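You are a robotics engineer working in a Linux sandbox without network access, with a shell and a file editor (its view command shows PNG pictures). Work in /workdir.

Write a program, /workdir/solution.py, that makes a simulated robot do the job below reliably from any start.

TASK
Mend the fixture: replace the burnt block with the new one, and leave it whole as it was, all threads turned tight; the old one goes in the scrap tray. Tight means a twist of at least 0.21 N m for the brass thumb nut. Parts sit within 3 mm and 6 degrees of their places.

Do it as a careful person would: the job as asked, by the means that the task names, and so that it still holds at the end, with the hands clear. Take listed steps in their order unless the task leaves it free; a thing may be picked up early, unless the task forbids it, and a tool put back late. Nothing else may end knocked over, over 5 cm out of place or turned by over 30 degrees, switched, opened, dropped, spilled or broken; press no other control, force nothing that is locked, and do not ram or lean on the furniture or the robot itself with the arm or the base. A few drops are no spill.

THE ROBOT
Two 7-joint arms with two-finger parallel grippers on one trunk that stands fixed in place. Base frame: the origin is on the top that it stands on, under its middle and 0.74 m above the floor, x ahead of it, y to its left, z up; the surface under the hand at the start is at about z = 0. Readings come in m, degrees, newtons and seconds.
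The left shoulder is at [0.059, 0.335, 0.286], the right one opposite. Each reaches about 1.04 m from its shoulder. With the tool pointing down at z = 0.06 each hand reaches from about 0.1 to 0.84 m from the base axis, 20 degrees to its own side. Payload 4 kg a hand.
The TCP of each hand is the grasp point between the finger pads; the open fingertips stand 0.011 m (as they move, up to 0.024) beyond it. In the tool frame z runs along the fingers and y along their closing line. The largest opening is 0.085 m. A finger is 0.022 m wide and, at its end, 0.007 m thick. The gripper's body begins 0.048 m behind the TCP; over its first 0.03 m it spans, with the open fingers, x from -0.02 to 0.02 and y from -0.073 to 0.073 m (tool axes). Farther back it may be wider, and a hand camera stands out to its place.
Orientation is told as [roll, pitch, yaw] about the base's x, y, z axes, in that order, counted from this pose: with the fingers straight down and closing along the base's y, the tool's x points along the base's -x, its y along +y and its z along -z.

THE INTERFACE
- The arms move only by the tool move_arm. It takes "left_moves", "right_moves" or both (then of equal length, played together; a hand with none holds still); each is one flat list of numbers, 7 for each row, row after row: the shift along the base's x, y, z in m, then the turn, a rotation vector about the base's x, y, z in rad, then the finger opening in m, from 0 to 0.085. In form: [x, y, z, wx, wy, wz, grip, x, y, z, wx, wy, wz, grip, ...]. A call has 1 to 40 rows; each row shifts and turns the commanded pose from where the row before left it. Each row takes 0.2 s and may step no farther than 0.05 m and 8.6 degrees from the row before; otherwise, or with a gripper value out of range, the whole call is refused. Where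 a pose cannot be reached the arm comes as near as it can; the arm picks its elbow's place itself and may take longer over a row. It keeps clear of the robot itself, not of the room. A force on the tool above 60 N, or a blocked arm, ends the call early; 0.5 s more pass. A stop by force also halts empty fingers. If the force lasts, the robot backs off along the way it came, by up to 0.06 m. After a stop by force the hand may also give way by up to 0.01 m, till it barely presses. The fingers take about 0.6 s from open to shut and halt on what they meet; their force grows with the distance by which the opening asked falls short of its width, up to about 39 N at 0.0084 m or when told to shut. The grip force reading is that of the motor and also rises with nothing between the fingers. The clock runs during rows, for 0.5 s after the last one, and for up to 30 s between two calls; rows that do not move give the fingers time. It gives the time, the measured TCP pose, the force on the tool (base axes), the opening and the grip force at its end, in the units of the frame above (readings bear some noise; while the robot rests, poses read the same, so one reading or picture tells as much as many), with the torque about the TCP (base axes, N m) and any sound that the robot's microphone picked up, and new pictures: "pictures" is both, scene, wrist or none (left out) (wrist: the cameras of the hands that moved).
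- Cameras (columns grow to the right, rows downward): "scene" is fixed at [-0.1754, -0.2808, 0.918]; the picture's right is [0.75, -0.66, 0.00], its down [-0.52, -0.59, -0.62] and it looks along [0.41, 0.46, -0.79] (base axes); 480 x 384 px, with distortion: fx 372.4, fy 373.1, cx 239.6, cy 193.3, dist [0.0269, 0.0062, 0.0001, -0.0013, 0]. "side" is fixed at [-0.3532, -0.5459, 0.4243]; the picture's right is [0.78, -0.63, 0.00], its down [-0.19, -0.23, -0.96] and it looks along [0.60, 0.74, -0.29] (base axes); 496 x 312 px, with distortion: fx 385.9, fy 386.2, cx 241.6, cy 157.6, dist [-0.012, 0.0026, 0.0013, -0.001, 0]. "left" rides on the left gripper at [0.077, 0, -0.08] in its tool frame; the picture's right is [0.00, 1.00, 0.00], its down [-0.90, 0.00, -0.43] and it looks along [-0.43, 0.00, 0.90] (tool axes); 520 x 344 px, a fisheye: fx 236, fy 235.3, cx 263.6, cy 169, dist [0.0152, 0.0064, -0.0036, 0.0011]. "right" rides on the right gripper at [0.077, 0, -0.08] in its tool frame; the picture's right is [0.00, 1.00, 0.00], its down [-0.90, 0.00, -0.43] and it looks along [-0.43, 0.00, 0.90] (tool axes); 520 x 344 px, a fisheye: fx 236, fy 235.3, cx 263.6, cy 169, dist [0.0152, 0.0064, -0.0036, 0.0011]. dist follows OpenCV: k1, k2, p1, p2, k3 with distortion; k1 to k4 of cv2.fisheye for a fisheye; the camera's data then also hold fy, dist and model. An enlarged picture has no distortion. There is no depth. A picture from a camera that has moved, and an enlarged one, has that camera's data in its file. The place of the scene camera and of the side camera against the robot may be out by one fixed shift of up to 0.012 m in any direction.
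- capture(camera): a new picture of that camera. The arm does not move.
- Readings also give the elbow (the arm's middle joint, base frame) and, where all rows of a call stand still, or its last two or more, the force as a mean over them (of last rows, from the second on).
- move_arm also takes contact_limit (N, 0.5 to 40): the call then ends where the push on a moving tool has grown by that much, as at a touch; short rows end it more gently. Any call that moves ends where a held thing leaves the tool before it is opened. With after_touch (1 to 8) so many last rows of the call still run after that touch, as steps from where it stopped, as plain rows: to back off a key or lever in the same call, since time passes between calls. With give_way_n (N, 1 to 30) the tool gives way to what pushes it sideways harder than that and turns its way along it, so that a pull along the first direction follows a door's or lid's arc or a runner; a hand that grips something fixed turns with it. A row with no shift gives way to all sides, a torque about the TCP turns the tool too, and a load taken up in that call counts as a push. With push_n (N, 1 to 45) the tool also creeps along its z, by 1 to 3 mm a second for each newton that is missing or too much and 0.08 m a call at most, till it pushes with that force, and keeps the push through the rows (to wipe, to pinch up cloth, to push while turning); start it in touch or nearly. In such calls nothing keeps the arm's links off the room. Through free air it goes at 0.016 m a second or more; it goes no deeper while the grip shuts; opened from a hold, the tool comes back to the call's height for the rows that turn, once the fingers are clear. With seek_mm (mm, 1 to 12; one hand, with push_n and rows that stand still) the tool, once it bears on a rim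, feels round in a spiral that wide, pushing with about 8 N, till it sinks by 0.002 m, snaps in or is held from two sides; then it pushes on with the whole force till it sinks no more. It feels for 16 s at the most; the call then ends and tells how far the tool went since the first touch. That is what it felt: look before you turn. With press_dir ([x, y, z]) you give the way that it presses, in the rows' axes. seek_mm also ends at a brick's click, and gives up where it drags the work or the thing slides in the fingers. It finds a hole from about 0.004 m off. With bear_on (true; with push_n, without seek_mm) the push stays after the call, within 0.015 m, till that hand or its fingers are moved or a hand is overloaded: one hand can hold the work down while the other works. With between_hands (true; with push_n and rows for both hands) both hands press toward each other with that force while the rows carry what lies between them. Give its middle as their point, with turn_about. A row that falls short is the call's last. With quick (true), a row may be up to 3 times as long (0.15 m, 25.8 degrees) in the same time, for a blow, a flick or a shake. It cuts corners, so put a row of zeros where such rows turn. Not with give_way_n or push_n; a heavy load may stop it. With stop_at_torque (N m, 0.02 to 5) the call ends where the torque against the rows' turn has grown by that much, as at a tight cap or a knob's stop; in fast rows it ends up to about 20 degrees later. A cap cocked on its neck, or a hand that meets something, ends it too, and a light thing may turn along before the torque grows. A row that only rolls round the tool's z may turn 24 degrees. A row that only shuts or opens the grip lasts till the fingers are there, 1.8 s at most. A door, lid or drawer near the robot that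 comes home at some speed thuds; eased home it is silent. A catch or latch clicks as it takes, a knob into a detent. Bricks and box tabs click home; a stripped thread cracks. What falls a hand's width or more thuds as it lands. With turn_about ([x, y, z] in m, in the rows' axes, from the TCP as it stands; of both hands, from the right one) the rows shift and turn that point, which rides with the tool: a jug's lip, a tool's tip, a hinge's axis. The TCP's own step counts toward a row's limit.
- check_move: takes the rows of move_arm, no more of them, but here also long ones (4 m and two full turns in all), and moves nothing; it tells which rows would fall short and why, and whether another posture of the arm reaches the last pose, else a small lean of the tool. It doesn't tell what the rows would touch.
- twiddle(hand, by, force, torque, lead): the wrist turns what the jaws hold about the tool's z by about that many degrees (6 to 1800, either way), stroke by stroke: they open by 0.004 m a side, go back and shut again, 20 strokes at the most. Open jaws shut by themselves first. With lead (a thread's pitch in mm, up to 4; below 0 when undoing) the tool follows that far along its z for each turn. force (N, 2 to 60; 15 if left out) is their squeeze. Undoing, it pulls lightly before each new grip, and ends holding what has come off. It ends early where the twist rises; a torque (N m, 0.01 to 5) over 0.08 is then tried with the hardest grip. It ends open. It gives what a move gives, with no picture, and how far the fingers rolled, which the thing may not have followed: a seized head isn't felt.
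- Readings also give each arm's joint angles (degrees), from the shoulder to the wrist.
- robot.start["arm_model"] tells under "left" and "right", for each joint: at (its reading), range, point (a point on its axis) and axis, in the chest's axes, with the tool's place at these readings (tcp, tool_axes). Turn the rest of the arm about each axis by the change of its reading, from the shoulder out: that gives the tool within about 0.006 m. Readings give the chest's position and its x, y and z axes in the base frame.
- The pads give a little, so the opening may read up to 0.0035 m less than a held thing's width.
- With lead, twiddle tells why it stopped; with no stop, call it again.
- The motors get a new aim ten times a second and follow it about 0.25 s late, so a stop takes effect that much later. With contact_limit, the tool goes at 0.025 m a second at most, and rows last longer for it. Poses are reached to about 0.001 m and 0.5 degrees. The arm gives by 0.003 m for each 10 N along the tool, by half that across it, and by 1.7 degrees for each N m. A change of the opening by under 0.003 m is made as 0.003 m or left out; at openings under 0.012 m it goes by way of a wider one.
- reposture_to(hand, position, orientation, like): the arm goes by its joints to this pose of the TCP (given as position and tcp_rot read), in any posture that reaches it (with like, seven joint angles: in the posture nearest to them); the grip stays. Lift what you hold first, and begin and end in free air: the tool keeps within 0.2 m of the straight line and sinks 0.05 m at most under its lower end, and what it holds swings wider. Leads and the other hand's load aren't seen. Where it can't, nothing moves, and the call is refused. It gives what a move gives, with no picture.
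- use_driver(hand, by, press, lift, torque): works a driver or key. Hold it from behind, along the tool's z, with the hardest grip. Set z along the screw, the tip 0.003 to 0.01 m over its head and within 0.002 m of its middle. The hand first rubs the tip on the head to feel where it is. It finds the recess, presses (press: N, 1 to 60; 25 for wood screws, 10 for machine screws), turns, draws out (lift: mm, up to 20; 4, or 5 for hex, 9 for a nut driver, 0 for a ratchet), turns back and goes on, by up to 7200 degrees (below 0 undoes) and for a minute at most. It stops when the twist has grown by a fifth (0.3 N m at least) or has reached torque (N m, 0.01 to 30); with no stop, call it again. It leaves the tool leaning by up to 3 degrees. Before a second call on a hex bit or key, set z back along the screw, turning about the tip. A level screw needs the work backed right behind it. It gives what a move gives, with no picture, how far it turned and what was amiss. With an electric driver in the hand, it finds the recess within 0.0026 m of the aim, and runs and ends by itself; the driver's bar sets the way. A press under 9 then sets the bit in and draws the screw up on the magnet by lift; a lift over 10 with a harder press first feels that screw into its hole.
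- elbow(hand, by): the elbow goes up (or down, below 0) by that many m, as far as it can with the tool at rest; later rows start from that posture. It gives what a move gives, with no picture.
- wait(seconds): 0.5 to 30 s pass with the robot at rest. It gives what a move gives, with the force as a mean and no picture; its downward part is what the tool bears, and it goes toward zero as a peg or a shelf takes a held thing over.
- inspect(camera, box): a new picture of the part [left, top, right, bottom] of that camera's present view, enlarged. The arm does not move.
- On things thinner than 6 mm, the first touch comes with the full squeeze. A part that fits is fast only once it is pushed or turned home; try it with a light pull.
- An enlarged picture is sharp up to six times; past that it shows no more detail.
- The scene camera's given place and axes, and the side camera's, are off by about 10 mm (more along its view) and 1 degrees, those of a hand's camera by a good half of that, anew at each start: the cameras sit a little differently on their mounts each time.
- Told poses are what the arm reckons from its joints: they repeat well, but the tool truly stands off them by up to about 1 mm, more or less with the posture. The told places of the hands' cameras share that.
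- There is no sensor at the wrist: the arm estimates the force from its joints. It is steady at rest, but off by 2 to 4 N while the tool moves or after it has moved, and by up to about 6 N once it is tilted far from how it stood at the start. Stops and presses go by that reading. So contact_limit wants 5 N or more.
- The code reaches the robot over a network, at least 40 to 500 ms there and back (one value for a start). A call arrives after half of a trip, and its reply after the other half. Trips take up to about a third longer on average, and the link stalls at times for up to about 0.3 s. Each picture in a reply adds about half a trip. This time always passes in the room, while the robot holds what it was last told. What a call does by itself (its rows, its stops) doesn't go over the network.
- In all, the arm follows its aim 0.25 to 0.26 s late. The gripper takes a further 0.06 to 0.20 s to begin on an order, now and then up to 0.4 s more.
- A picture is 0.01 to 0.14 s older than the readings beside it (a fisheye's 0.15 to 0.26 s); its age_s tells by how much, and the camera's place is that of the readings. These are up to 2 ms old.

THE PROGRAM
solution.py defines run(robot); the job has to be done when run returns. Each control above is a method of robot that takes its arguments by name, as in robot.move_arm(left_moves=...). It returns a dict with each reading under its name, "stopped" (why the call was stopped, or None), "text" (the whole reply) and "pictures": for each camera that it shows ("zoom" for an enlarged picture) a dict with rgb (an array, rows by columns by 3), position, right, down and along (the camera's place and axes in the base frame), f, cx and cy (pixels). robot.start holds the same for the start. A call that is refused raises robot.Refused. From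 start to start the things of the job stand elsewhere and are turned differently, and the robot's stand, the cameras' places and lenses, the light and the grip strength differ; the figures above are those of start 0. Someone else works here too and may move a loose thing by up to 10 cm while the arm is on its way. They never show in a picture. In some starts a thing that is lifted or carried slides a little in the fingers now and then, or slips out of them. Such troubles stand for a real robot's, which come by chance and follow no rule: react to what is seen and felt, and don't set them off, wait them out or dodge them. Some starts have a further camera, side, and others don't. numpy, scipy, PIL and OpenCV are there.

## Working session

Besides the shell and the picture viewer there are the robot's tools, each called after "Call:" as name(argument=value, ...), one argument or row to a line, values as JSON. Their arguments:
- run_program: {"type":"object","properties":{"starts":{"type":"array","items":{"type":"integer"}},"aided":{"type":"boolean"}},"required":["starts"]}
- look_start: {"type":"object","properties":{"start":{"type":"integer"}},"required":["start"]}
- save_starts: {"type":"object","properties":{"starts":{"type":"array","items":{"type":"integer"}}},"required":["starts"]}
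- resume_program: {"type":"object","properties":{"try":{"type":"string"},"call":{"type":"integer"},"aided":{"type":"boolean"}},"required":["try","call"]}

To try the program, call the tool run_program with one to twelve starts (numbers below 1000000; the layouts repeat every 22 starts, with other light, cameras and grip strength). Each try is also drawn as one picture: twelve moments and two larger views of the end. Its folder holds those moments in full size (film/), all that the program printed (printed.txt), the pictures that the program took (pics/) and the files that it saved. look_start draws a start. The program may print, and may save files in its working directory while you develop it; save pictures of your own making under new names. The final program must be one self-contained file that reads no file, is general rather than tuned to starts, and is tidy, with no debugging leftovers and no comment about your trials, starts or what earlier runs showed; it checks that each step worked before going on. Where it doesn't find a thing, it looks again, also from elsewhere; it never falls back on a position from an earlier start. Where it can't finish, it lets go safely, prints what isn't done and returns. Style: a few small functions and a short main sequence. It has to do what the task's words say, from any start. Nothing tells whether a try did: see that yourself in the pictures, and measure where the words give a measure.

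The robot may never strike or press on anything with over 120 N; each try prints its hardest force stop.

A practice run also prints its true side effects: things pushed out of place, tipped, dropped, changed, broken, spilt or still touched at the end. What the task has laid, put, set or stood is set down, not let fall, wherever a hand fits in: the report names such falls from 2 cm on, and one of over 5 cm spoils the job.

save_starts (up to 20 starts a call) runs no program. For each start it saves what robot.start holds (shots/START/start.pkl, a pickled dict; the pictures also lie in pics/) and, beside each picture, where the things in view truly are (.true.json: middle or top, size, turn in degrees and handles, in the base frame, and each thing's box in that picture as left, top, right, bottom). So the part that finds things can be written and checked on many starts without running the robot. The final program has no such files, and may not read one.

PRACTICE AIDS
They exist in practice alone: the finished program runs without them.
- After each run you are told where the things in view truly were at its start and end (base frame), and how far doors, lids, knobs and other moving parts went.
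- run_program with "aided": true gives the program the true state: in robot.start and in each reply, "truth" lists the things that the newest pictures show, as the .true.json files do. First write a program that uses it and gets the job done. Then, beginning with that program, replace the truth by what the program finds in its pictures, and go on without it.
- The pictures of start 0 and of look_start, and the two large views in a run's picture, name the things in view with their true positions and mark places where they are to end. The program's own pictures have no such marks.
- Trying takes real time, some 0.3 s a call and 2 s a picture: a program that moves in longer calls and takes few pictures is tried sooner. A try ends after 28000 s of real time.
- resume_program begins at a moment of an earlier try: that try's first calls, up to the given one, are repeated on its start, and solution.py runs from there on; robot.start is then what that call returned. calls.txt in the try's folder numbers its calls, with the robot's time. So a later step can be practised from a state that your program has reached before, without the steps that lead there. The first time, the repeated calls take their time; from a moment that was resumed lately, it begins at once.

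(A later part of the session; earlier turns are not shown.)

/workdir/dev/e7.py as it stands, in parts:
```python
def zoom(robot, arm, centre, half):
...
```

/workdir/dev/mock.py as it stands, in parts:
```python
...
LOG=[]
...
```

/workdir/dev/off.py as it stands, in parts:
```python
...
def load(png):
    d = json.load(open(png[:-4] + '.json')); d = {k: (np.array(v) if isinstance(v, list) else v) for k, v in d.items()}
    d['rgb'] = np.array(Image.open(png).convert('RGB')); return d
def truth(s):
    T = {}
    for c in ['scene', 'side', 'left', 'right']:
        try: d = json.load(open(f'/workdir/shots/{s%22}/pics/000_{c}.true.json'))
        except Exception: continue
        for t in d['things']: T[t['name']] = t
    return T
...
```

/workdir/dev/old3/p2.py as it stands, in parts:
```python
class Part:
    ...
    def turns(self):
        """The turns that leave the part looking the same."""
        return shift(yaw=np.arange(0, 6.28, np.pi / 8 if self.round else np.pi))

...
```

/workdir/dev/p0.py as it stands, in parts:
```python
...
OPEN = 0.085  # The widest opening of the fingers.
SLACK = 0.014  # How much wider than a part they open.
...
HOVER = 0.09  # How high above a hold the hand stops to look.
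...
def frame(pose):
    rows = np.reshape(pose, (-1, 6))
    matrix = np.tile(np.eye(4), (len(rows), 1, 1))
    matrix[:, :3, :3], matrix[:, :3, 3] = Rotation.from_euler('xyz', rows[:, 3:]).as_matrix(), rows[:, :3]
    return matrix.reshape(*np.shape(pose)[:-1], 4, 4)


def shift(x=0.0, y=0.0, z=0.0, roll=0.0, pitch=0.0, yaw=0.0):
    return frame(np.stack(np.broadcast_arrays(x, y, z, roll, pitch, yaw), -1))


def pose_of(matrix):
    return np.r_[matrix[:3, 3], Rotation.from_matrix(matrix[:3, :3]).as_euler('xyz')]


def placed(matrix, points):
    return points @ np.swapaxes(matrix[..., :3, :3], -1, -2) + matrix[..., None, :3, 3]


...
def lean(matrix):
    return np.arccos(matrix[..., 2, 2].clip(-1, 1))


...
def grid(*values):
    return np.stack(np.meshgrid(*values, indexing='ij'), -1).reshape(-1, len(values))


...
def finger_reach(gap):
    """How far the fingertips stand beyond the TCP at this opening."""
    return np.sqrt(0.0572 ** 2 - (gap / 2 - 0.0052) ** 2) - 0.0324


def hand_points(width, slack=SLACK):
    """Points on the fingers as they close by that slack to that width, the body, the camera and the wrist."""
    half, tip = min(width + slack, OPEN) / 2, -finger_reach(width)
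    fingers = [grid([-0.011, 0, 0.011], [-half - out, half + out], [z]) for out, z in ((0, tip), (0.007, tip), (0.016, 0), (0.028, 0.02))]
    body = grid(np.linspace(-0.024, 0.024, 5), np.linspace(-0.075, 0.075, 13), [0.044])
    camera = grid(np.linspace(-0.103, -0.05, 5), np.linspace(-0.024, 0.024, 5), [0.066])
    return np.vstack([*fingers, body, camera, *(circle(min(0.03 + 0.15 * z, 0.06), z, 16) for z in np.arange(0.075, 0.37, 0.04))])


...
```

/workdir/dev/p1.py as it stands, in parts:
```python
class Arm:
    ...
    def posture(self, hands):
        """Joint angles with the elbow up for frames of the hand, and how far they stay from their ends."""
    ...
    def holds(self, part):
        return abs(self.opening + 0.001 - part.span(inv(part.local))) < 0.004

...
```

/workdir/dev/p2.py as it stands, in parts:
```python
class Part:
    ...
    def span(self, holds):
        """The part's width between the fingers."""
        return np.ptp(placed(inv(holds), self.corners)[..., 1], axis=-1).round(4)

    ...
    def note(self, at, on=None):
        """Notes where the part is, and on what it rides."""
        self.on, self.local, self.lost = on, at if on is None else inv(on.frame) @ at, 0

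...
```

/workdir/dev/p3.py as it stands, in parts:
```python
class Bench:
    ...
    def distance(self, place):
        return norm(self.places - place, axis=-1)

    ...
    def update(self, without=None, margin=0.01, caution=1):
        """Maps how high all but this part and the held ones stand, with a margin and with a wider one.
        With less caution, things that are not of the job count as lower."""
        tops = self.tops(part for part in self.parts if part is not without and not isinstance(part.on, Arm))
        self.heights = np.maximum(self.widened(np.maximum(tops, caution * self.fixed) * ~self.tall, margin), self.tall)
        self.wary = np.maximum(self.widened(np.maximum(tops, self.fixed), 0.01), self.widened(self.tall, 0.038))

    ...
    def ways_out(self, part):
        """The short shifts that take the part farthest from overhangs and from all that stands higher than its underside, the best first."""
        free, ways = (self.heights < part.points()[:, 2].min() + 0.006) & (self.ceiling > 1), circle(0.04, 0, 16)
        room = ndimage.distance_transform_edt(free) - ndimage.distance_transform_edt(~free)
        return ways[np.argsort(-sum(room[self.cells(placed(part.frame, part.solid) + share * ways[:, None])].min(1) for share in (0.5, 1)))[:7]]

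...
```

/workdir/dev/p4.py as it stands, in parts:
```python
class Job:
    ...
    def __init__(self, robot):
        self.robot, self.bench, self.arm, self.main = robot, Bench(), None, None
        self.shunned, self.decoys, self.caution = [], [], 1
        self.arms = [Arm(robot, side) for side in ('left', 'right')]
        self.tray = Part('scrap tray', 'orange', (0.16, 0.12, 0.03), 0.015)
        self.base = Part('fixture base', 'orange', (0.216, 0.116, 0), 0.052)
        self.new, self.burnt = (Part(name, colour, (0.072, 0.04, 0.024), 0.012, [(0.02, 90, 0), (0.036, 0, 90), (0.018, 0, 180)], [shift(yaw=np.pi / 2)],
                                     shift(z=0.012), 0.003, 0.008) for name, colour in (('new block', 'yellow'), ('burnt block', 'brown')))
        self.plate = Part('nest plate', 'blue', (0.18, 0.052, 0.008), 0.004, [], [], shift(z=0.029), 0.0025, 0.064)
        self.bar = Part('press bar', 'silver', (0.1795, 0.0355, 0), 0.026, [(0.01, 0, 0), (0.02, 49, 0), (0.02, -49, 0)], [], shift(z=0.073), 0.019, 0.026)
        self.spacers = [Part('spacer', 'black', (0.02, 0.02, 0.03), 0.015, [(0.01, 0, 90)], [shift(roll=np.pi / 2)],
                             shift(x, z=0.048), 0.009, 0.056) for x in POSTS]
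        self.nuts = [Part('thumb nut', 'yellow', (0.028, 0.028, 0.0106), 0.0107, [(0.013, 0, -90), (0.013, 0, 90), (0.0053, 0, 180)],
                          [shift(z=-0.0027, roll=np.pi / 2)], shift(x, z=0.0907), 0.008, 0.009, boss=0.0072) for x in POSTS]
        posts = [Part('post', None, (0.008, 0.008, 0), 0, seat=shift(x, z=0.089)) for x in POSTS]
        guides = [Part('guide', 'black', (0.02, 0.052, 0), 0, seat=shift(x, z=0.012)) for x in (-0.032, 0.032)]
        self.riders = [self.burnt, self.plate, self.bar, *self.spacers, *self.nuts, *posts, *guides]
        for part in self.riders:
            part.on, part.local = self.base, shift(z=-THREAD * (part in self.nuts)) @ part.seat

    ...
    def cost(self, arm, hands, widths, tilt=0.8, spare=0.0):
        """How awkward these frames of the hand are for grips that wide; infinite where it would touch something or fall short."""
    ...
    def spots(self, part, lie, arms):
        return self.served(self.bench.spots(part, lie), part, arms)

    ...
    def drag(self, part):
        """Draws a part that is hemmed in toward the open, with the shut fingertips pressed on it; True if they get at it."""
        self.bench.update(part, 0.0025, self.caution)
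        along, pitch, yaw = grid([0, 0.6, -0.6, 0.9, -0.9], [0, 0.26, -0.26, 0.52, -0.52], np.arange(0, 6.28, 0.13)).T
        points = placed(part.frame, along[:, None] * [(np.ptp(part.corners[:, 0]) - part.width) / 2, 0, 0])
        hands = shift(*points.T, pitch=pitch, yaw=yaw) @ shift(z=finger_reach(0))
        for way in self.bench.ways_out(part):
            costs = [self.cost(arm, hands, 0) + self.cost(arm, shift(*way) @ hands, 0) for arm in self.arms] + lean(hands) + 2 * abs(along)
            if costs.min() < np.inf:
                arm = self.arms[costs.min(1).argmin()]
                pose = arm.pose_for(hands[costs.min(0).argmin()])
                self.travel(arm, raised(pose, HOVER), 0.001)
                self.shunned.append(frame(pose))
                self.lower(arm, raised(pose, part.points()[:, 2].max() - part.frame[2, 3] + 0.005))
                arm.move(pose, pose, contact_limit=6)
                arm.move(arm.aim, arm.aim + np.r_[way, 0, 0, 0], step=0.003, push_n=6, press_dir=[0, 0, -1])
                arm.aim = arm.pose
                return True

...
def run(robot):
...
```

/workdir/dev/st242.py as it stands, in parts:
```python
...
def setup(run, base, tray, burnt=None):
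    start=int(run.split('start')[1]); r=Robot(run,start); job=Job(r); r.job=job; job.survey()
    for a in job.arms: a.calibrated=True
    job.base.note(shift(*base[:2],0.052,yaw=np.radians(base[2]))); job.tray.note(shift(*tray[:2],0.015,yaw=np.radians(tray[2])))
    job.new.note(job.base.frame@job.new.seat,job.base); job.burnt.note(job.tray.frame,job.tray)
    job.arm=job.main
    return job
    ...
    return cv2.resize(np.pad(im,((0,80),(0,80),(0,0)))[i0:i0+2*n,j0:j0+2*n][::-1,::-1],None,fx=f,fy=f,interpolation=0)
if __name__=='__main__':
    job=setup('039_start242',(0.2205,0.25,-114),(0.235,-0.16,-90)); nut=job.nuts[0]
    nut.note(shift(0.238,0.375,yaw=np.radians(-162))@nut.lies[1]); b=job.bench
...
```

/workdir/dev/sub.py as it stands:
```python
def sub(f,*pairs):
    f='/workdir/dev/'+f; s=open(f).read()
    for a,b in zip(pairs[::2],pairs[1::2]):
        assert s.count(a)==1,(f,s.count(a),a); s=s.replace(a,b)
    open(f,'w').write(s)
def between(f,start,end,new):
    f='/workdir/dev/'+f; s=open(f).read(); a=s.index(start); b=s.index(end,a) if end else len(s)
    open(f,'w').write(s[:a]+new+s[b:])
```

View /workdir/dev/v.png

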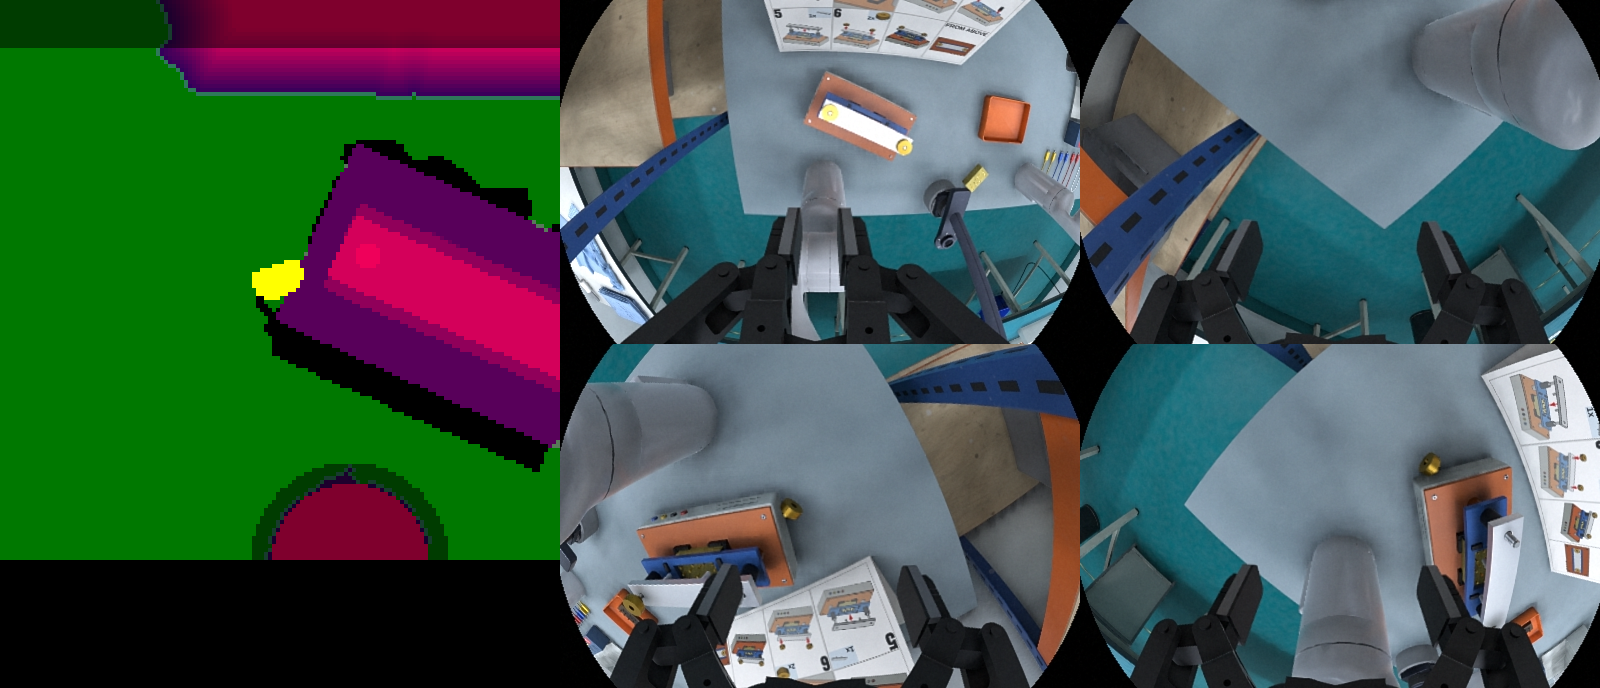

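```bash
cd /workdir/dev; cat > t242.py <<'E'
from st242 import *
job=setup('039_start242',(0.2205,0.25,-114),(0.235,-0.16,-90)); nut=job.nuts[0]; b=job.bench
for lie in (1,2):
  for yaw in (-162,):
    nut.note(shift(0.238,0.375,yaw=np.radians(yaw))@nut.lies[lie]); b.update(nut,0.0025,1)
    starts=(nut.frame@nut.turns[:,None]@nut.holds); W=np.broadcast_to(nut.span(nut.holds),starts.shape[:2]).ravel(); starts=starts.reshape(-1,4,4)
    room=np.zeros(len(starts))
    for w in np.unique(W): room[W==w]=b.room(placed(starts[W==w],hand_points(w)),0.15)
    ok=(room>0)&(lean(starts)<0.8); print('lie',lie,'holds with room',ok.sum(),'widths',np.unique(W[ok]))
    for arm in job.arms:
        e=np.minimum(arm.posture(starts)[1],arm.posture(shift(z=HOVER)@starts)[1])
        if ok.any():
            i=np.argmax(np.where(ok,e,-9)); print(arm.side,'best ease',e[i],pose_of(starts[i]),np.degrees(arm.posture(starts[i])[0]).round(), (ok&(e>0)).sum())
    along,pitch,yw=grid([0],[0,0.26,-0.26,0.52,-0.52],np.arange(0,6.28,0.13)).T
    hands=shift(*nut.frame[:3,3],pitch=pitch,yaw=yw)@shift(z=finger_reach(0)); room=b.room(placed(hands,hand_points(0)),0.15); ok=room>0; print('drag room',ok.sum())
    for arm in job.arms:
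        e=np.minimum(arm.posture(hands)[1],arm.posture(shift(z=HOVER)@hands)[1])
        if ok.any(): i=np.argmax(np.where(ok,e,-9)); print(arm.side,'best ease',e[i],pose_of(hands[i]),np.degrees(arm.posture(hands[i])[0]).round(),(ok&(e>0)).sum())
    print(b.ways_out(nut))
E
python3 t242.py; sed -n 600,720p ../runs/039_start242/calls.txt | awk '{printf "%s:%s ", $2,substr($4,1,4)}'
```

```text
lie 1 holds with room 0 widths []
drag room 0
[[ 0.015  0.037  0.   ]
 [ 0.028  0.028  0.   ]
 [ 0.     0.04   0.   ]
 [-0.015  0.037  0.   ]
 [ 0.037  0.015  0.   ]
 [-0.028  0.028  0.   ]
 [ 0.04   0.     0.   ]]
lie 2 holds with room 0 widths []
drag room 0
[[ 0.015  0.037  0.   ]
 [ 0.028  0.028  0.   ]
 [ 0.     0.04   0.   ]
 [ 0.037  0.015  0.   ]
 [-0.015  0.037  0.   ]
 [ 0.04   0.     0.   ]
 [-0.028  0.028  0.   ]]
1220.0:move 1221.6:repo 1223.5:move 1225.3:move 1226.9:repo 1227.1:capt 1232.3:move 1234.5:move 1234.7:insp 1237.8:move 1241.5:move 1244.1:move 1245.6:repo 1246.5:repo 1246.7:insp 1249.5:move 1253.0:move 1255.5:move 1257.0:repo 1258.3:repo 1258.5:insp 1262.8:move 1263.8:move 1266.5:move 1268.9:move 1272.3:repo 1274.9:repo 1277.5:repo 1280.3:repo 1283.4:move 1286.9:move 1290.2:move 1292.2:move 1292.4:capt 1295.3:move 1298.6:move 1300.7:repo 1302.9:move 1303.1:capt 1306.2:move 1309.5:move 1311.5:repo 1313.8:repo 1316.1:move 1316.2:capt 1321.7:move 1323.5:move 1323.7:insp 1326.5:move 1328.2:repo 1330.1:move 1332.0:move 1332.2:insp 1334.9:move 1336.7:move 1338.6:repo 1340.5:move 1340.7:insp 1350.0:move 1351.1:move 1353.3:move 1353.5:capt 1356.2:move 1358.0:move 1359.9:move 1360.1:capt 1363.0:move 1364.5:repo 1366.0:repo 1368.0:move 1368.2:capt 1372.7:move 1372.9:insp 1375.7:move 1377.5:move 1379.4:move 1379.6:insp 1382.3:move 1384.1:repo 1385.9:move 1387.8:move 1388.0:insp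 1397.2:move 1398.3:move 1400.3:move 1402.0:repo 1402.2:capt 1405.3:move 1407.6:move 1409.3:repo 1409.5:capt 1412.4:move 1413.9:repo 1415.9:move 1416.1:capt 1420.5:move 1420.7:insp 1423.4:move 1425.3:move 1427.2:move 1427.3:insp 1430.1:move 1432.0:repo 1433.9:move 1435.8:move 1435.9:insp 1447.3:move 1449.6:move 1453.4:move 1454.5:move 1455.7:move 1459.4:move 1460.7:move 1461.9:move 1464.3:move 1466.6:move 1466.8:capt 1469.5:move 1471.3:move 1473.2:move 1473.4:capt 
```

```bash
cd /workdir/dev; python3 - <<'E'
import glob,cv2,numpy as np,json
fs=sorted(glob.glob('/workdir/runs/039_start242/pics/*zoom.png'),key=lambda f:int(f.split('/')[-1].split('_')[0]))
fs=[f for f in fs if int(f.split('/')[-1].split('_')[0])>=562][:40]
ims=[]
for f in fs:
    im=cv2.resize(cv2.imread(f),(200,200)); cv2.putText(im,f.split('/')[-1][:-4],(2,12),0,0.4,(0,0,255),1); ims.append(im)
cv2.imwrite('v.png',np.vstack([np.hstack(ims[i:i+8]) for i in range(0,len(ims),8)]))
E
```

```text
(no output)
```

View /workdir/dev/v.png

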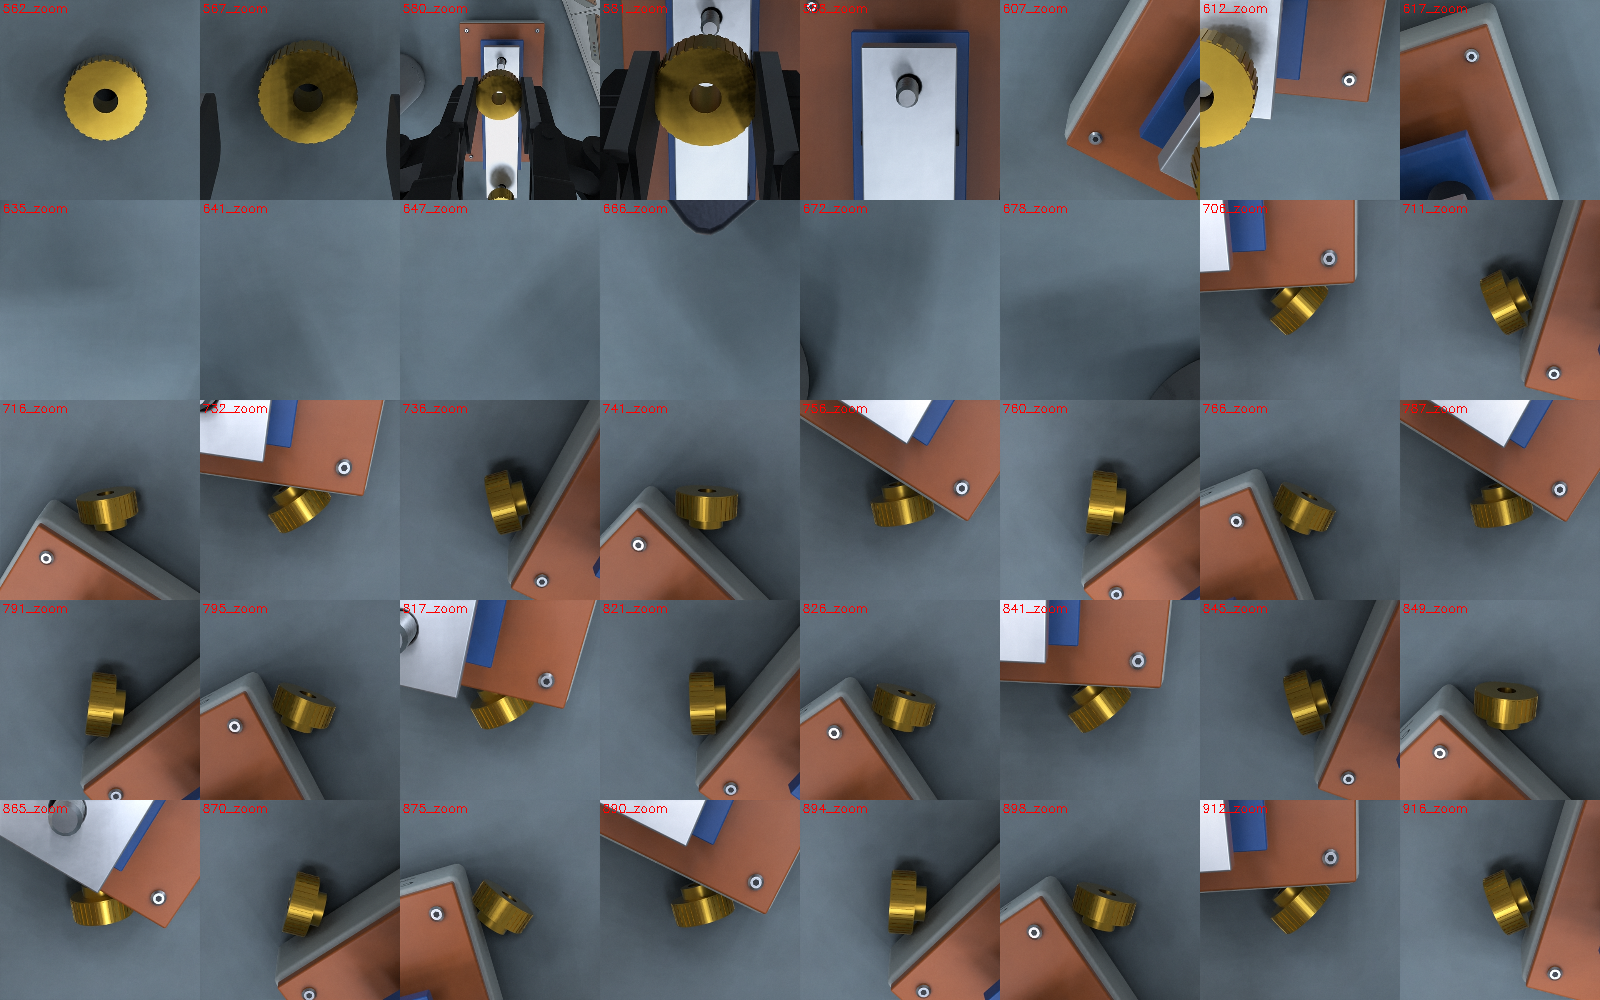

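```bash
cd /workdir/dev; cat > cov.py <<'E'
import sys; ARGS=sys.argv[1:]
from st242 import *
def can_drag(job,part,asides,width,rolls=(0,)):
    aside,roll,pitch,yaw=grid(asides,rolls,[0,0.26,-0.26,0.52,-0.52],np.arange(0,6.28,0.13)).T
    for way in job.bench.ways_out(part):
        hands=shift(*(part.frame[:3,3]+aside[:,None]*way).T,roll=roll,pitch=pitch,yaw=yaw)@shift(z=finger_reach(0))
        if min((job.cost(arm,hands,width)+job.cost(arm,shift(*way)@hands,width)).min() for arm in job.arms)<np.inf: return True
    return False
def one(run):
    start=int(run.split('start')[1]); T=truth(start); g=lambda n:(*T[n].get('centre',T[n].get('top'))[:2],T[n]['yaw'])
    job=setup(run,g('fixture base'),g('scrap tray')); b=job.bench; rng=np.random.default_rng(start); out=[]
    for k in range(14):
        part=[job.nuts[0],job.nuts[0],job.spacers[0]][k%3]; keep=part.on,part.local
        b.update(part,0.0); free=b.heights<0.005; d=ndimage.distance_transform_edt(free)*b.CELL
        ok=(d>0.012)&(d<0.021)&(b.distance(job.base.frame[:2,3])<0.2)&(b.places[...,0]<0.38)&(b.places[...,0]>-0.05)
        xy=b.places[ok][rng.integers(ok.sum())]; lie=rng.integers(len(part.lies)); part.note(shift(*xy,yaw=rng.uniform(0,6.28))@part.lies[lie])
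        b.update(part,0.0025); H=part.frame@part.turns[::2,None]@part.holds[::3]; W=part.span(part.holds[::3])
        hold=any(job.cost(arm,H,W).min()<np.inf for arm in job.arms)
        out.append([hold]+[hold or can_drag(job,part,*v) for v in (([0],0),([0],-SLACK),([0,0.12],-SLACK),([0,0.12,0.22],-SLACK),([0,0.12,0.22],-SLACK,(0,0.3,-0.3)))]+[*xy,lie,k%3==2,start%22])
        part.on,part.local=keep
    return out
if __name__=='__main__':
    with Pool(2,maxtasksperchild=1) as p: res=np.array(sum(p.map(one,ARGS),[]),float)
    np.save('/workdir/dev/cov.npy',res); print(res[:,:6].mean(0)); print(res[res[:,4]==0][:,5:])
E
nproc; time python3 cov.py $(cat all.txt | tr '\n' ' ' | cut -d' ' -f1-14)
```

```text
2
[0.454 0.607 0.658 0.765 0.811 0.862]
[[ 0.     0.343  0.26   1.     0.     0.   ]
 [ 1.     0.353  0.36   0.     0.     0.   ]
 [ 0.     0.163  0.297  3.     0.     0.   ]
 [ 0.     0.09   0.27   0.     0.     0.   ]
 [ 0.     0.172  0.332  0.     1.     0.   ]
 [ 0.     0.14   0.303  1.     0.     0.   ]
 [ 0.     0.188  0.352  0.     1.     0.   ]
 [ 0.     0.358  0.32   3.     0.     0.   ]
 [ 0.     0.27   0.665  0.     0.     3.   ]
 [ 0.     0.37   0.56   2.     0.     4.   ]
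 [ 0.     0.363  0.555  1.     1.     4.   ]
 [ 1.     0.145  0.39   1.     1.     4.   ]
 [ 1.     0.375  0.012  0.     0.     5.   ]
 [ 1.     0.323  0.152  0.     0.     5.   ]
 [ 0.     0.325  0.068  2.     0.     5.   ]
 [ 0.     0.373  0.022  0.     1.     5.   ]
 [ 0.     0.258  0.015  3.     0.     6.   ]
 [ 0.     0.11   0.015  3.     0.     6.   ]
 [ 0.     0.328  0.01   3.     0.     7.   ]
 [ 0.     0.315  0.01   3.     0.     8.   ]
 [ 0.     0.312  0.05   1.     1.     8.   ]
 [ 1.     0.107  0.257  0.     0.     9.   ]
 [ 0.     0.075  0.263  1.     1.     9.   ]
 [ 0.     0.282 -0.088  1.     1.    10.   ]
 [ 1.     0.255 -0.012  3.     0.    10.   ]
 [ 1.     0.267 -0.04   0.     1.    10.   ]
 [ 0.     0.3   -0.15   0.     0.    10.   ]
 [ 1.     0.277 -0.19   3.     0.    10.   ]
 [ 1.     0.145 -0.235  0.     0.    11.   ]
 [ 0.     0.267 -0.147  1.     1.    11.   ]
 [ 1.     0.088  0.01   3.     0.    12.   ]
 [ 0.     0.315  0.155  3.     0.    12.   ]
 [ 0.     0.315  0.115  0.     0.    12.   ]
 [ 0.     0.312  0.182  0.     0.    12.   ]
 [ 0.     0.297  0.118  1.     1.    13.   ]
 [ 0.     0.297  0.078  0.     0.    13.   ]
 [ 0.     0.292  0.118  3.     0.    13.   ]]
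real	2m19.365s
user	4m6.696s
sys	0m2.435s
```

```bash
cd /workdir/dev; mkdir -p old14; cp p?.py old14/; cp ../solution.py final_039.py; python3 - <<'E'
from sub import sub
sub('p4.py', """        along, pitch, yaw = grid([0, 0.6, -0.6, 0.9, -0.9], [0, 0.26, -0.26, 0.52, -0.52], np.arange(0, 6.28, 0.13)).T
        points = placed(part.frame, along[:, None] * [(np.ptp(part.corners[:, 0]) - part.width) / 2, 0, 0])
        hands = shift(*points.T, pitch=pitch, yaw=yaw) @ shift(z=finger_reach(0))
        for way in self.bench.ways_out(part):
            costs = [self.cost(arm, hands, 0) + self.cost(arm, shift(*way) @ hands, 0) for arm in self.arms] + lean(hands) + 2 * abs(along)
""", """        along, ahead, roll, pitch, yaw = grid([0] if part.round else [0, 0.6, -0.6, 0.9, -0.9], [0, 0.12, 0.22], [0, 0.3, -0.3],
                                              [0, 0.26, -0.26, 0.52, -0.52], np.arange(0, 6.28, 0.13)).T
        points = placed(part.frame, along[:, None] * [(np.ptp(part.corners[:, 0]) - part.width) / 2, 0, 0])
        for way in self.bench.ways_out(part):
            hands = shift(*(points + ahead[:, None] * way).T, roll, pitch, yaw) @ shift(z=finger_reach(0))
            costs = [self.cost(arm, hands, 0) + self.cost(arm, shift(*way) @ hands, 0) for arm in self.arms]
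            costs += lean(hands) + abs(roll) + 2 * abs(along) + 3 * ahead
""")
sub('p0.py', "half, tip = min(width + slack, OPEN) / 2,", "half, tip = min(width + slack * (width > 0), OPEN) / 2,")
E
cat > t242.py <<'E'
from st242 import *
job=setup('039_start242',(0.2205,0.25,-114),(0.235,-0.16,-90)); nut=job.nuts[0]; b=job.bench
job.arm=None
nut.note(shift(0.238,0.375,yaw=np.radians(-162))@nut.lies[1]); t=time.time(); print(job.drag(nut),time.time()-t); print('\n'.join(l[:170] for l in LOG[-8:]), job.robot.events)
for xy in ((0.24,0.382),(0.243,0.39),(0.25,0.41),(0.26,0.43)):
  for lie in (0,1,3):
    nut.note(shift(*xy,yaw=np.radians(-162))@nut.lies[lie]); job.shunned=[]; t=time.time()
    plan=job.plan(nut,job.base.frame@nut.seat@nut.turns,job.base); k=None
    if not plan:
        for k,(l,arms) in enumerate((l,arms) for l in nut.lies for arms in ([job.main],[])):
            plan=job.plan(nut,job.spots(nut,l,arms))
            if plan: break
    print(xy,lie,k,plan and (plan[0].side,pose_of(nut.frame@plan[1]).round(2),pose_of(plan[2]).round(2)),round(time.time()-t))
E
python3 t242.py
```

```text
True 0.6158289909362793
search scrap tray [ 228 -152   15] lean 0  0.99
search fixture base [213 253  71] lean 0  0.49
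search fixture base [218 250  71] lean 0  0.55
search new block [  50 -105   15] lean 0  0.81
search new block [ 50 -98  15] lean 0  0.91
main right
== drag thumb nut 0
recentre [ 23.  -2.  23. 134.  -3.  57. -16.] [0.1 0.4 0.1] []
(0.24, 0.382) 0 0 ('left', array([ 0.24,  0.39,  0.03,  0.  , -0.26, -2.04]), array([0.15, 0.1 , 0.01, 0.  , 0.  , 1.18])) 1
(0.24, 0.382) 1 7 None 4
(0.24, 0.382) 3 6 ('left', array([ 0.24,  0.39,  0.03,  0.  , -0.26, -2.04]), array([ 0.19,  0.08,  0.01,  3.14,  0.  , -1.57])) 4
(0.243, 0.39) 0 0 ('left', array([ 0.24,  0.39,  0.03,  0.  , -0.26, -2.04]), array([0.15, 0.1 , 0.01, 0.  , 0.  , 1.18])) 1
(0.243, 0.39) 1 7 None 4
(0.243, 0.39) 3 6 ('left', array([ 0.25,  0.4 ,  0.03,  0.  , -0.26, -2.04]), array([ 0.19,  0.08,  0.01,  3.14,  0.  , -1.57])) 3
(0.25, 0.41) 0 None ('right', array([ 0.25,  0.41,  0.03,  0.  ,  0.26, -2.04]), array([ 0.25,  0.32,  0.14,  0.  ,  0.  , -2.78])) 0
(0.25, 0.41) 1 2 ('right', array([ 0.25,  0.41,  0.03,  0.  ,  0.26, -1.26]), array([ 0.22,  0.01,  0.01, -1.96, -1.57,  0.  ])) 2
(0.25, 0.41) 3 6 ('left', array([ 0.25,  0.42,  0.03,  0.  , -0.26, -2.04]), array([ 0.19,  0.08,  0.01,  3.14,  0.  , -1.57])) 3
(0.26, 0.43) 0 None ('right', array([ 0.26,  0.42,  0.03,  0.  ,  0.26, -1.65]), array([ 0.25,  0.32,  0.14,  0.  ,  0.  , -2.78])) 0
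(0.26, 0.43) 1 2 ('right', array([ 0.26,  0.42,  0.03,  0.  ,  0.39, -1.26]), array([ 0.15,  0.06,  0.01,  1.57, -1.18,  1.96])) 2
(0.26, 0.43) 3 6 ('left', array([ 0.26,  0.43,  0.03,  0.  , -0.26,  2.28]), array([0.19, 0.08, 0.01, 3.14, 0.  , 0.39])) 3
```

```bash
cd /workdir; sed -n 480,540p runs/039_start242/calls.txt | awk '{printf "%s@%s:%s ", $1,$2,substr($4,1,4)}'; python3 - <<'E'
import json,cv2,numpy as np
ims=[]
for n in (542,543,551,580,581,588):
    d=json.load(open(f'/workdir/runs/039_start242/pics/{n}_zoom.json')); print(n,np.round(d['position'],4),np.round(d['along'],3))
    ims.append(cv2.resize(cv2.imread(f'/workdir/runs/039_start242/pics/{n}_zoom.png'),(420,420)))
cv2.imwrite('/workdir/dev/v.png',np.vstack([np.hstack(ims[:3]),np.hstack(ims[3:])]))
E
```

```text
480@1011.8:move 481@1013.5:move 482@1014.6:move 483@1015.8:move 484@1017.0:move 485@1020.2:move 486@1022.4:move 487@1023.9:repo 488@1024.1:insp 489@1024.3:insp 490@1026.7:move 491@1027.8:move 492@1028.8:move 493@1029.9:move 494@1032.2:move 495@1033.5:move 496@1034.9:move 497@1035.1:insp 498@1035.4:insp 499@1038.6:move 500@1041.1:move 501@1042.8:repo 502@1046.3:move 503@1048.0:repo 504@1051.5:move 505@1053.2:repo 506@1056.5:move 507@1056.7:insp 508@1060.1:move 509@1061.2:move 510@1062.3:move 511@1063.3:move 512@1063.5:insp 513@1064.7:move 514@1065.7:move 515@1067.5:move 516@1068.6:move 517@1070.4:move 518@1071.5:move 519@1074.9:move 520@1076.3:repo 521@1078.6:move 522@1080.7:move 523@1082.1:repo 524@1083.6:repo 525@1083.8:insp 526@1084.4:insp 527@1086.6:move 528@1087.6:move 529@1088.7:move 530@1091.0:move 531@1092.5:move 532@1093.9:move 533@1094.1:insp 534@1095.4:move 535@1096.5:move 536@1100.2:move 537@1102.5:move 538@1104.1:repo 539@1104.3:capt 540@1107.0:move 542 [0.1333 0.1301 0.2986] [ 0.313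  0.299 -0.902]
543 [0.1334 0.1301 0.2986] [ 0.313  0.299 -0.902]
551 [0.1344 0.1286 0.3292] [ 0.304  0.297 -0.905]
580 [0.27   0.3651 0.3116] [-0.072 -0.17  -0.983]
581 [0.2699 0.3651 0.3116] [-0.072 -0.17  -0.983]
588 [0.2703 0.3647 0.348 ] [-0.077 -0.163 -0.984]
```

View /workdir/dev/v.png

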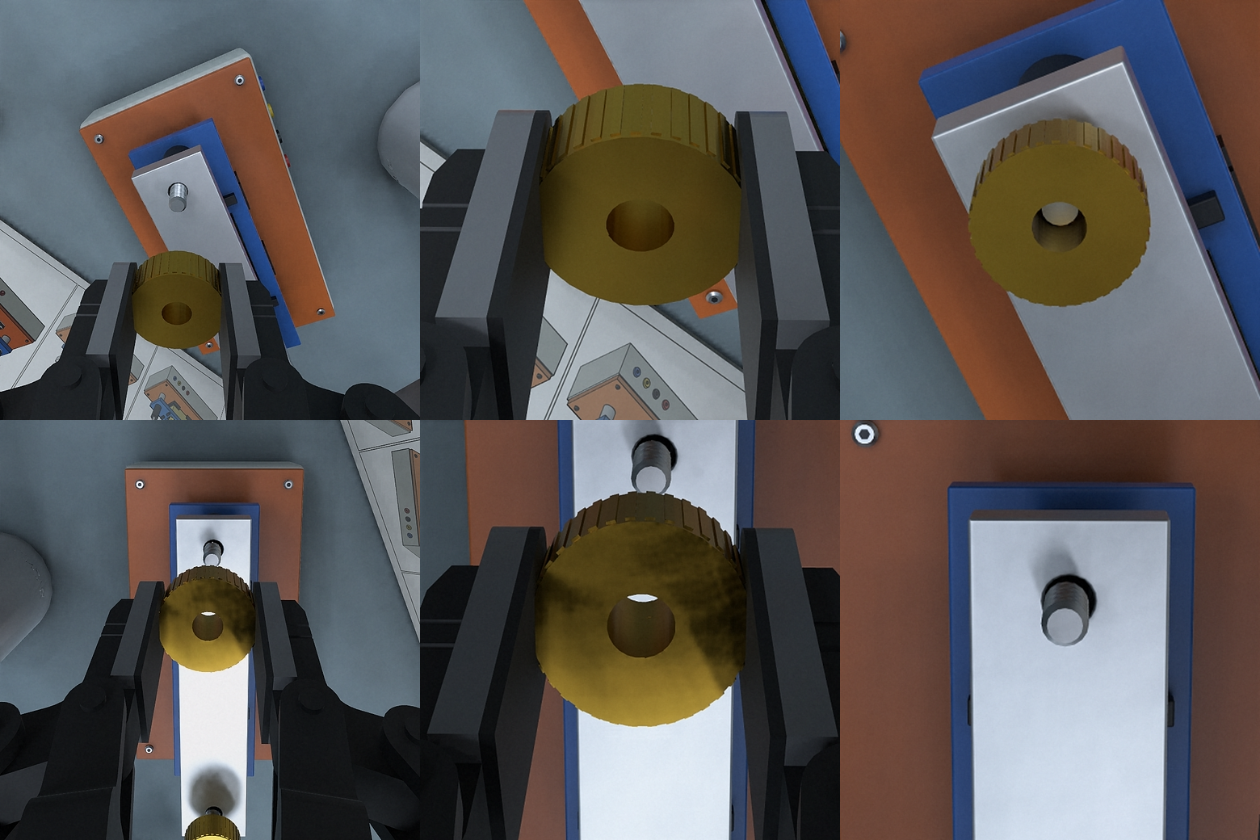

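```bash
cd /workdir; ls; ls dev; wc -l dev/p?.py solution.py; diff <(cat dev/p0.py dev/p1.py dev/p2.py dev/p3.py dev/p4.py) solution.py
```

```text
__pycache__
dev
pics
runs
shots
solution.py
start0
all.txt
bare.pkl
bare.py
build.sh
calt.py
close.py
colour.py
cov.npy
cov.py
dbg.py
dm.sh
drop.py
drop2.py
drop3.py
drop4.py
dropmock.py
e7.py
e8.py
ep.py
exp_meet.py
fail.py
final_034.py
final_039.py
firststop.sh
flip.py
ho.py
keep_solution.py
kin.py
kp.py
lay.py
ld.py
lg.sh
maps.py
meet.py
mkeps.py
mock.py
mockjob.py
mont.py
off.py
old
old10
old11
old12
old13
old14
old2
old3
old4
old5
old6
old7
old8
old9
p0.py
p1.py
p2.py
p3.py
p4.py
p_arm.py
pics.py
post.py
reach.py
show.py
st242.py
sub.py
swing.py
t242.py
v.png
v2.png
wide.py
   104 dev/p0.py
   133 dev/p1.py
   157 dev/p2.py
   124 dev/p3.py
   563 dev/p4.py
  1079 solution.py
  2160 total
89c89
<     half, tip = min(width + slack * (width > 0), OPEN) / 2, -finger_reach(width)
---
>     half, tip = min(width + slack, OPEN) / 2, -finger_reach(width)
874,875c874
<         along, ahead, roll, pitch, yaw = grid([0] if part.round else [0, 0.6, -0.6, 0.9, -0.9], [0, 0.12, 0.22], [0, 0.3, -0.3],
<                                               [0, 0.26, -0.26, 0.52, -0.52], np.arange(0, 6.28, 0.13)).T
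---
>         along, pitch, yaw = grid([0, 0.6, -0.6, 0.9, -0.9], [0, 0.26, -0.26, 0.52, -0.52], np.arange(0, 6.28, 0.13)).T
876a876
>         hands = shift(*points.T, pitch=pitch, yaw=yaw) @ shift(z=finger_reach(0))
878,880c878
<             hands = shift(*(points + ahead[:, None] * way).T, roll, pitch, yaw) @ shift(z=finger_reach(0))
<             costs = [self.cost(arm, hands, 0) + self.cost(arm, shift(*way) @ hands, 0) for arm in self.arms]
<             costs += lean(hands) + abs(roll) + 2 * abs(along) + 3 * ahead
---
>             costs = [self.cost(arm, hands, 0) + self.cost(arm, shift(*way) @ hands, 0) for arm in self.arms] + lean(hands) + 2 * abs(along)
```

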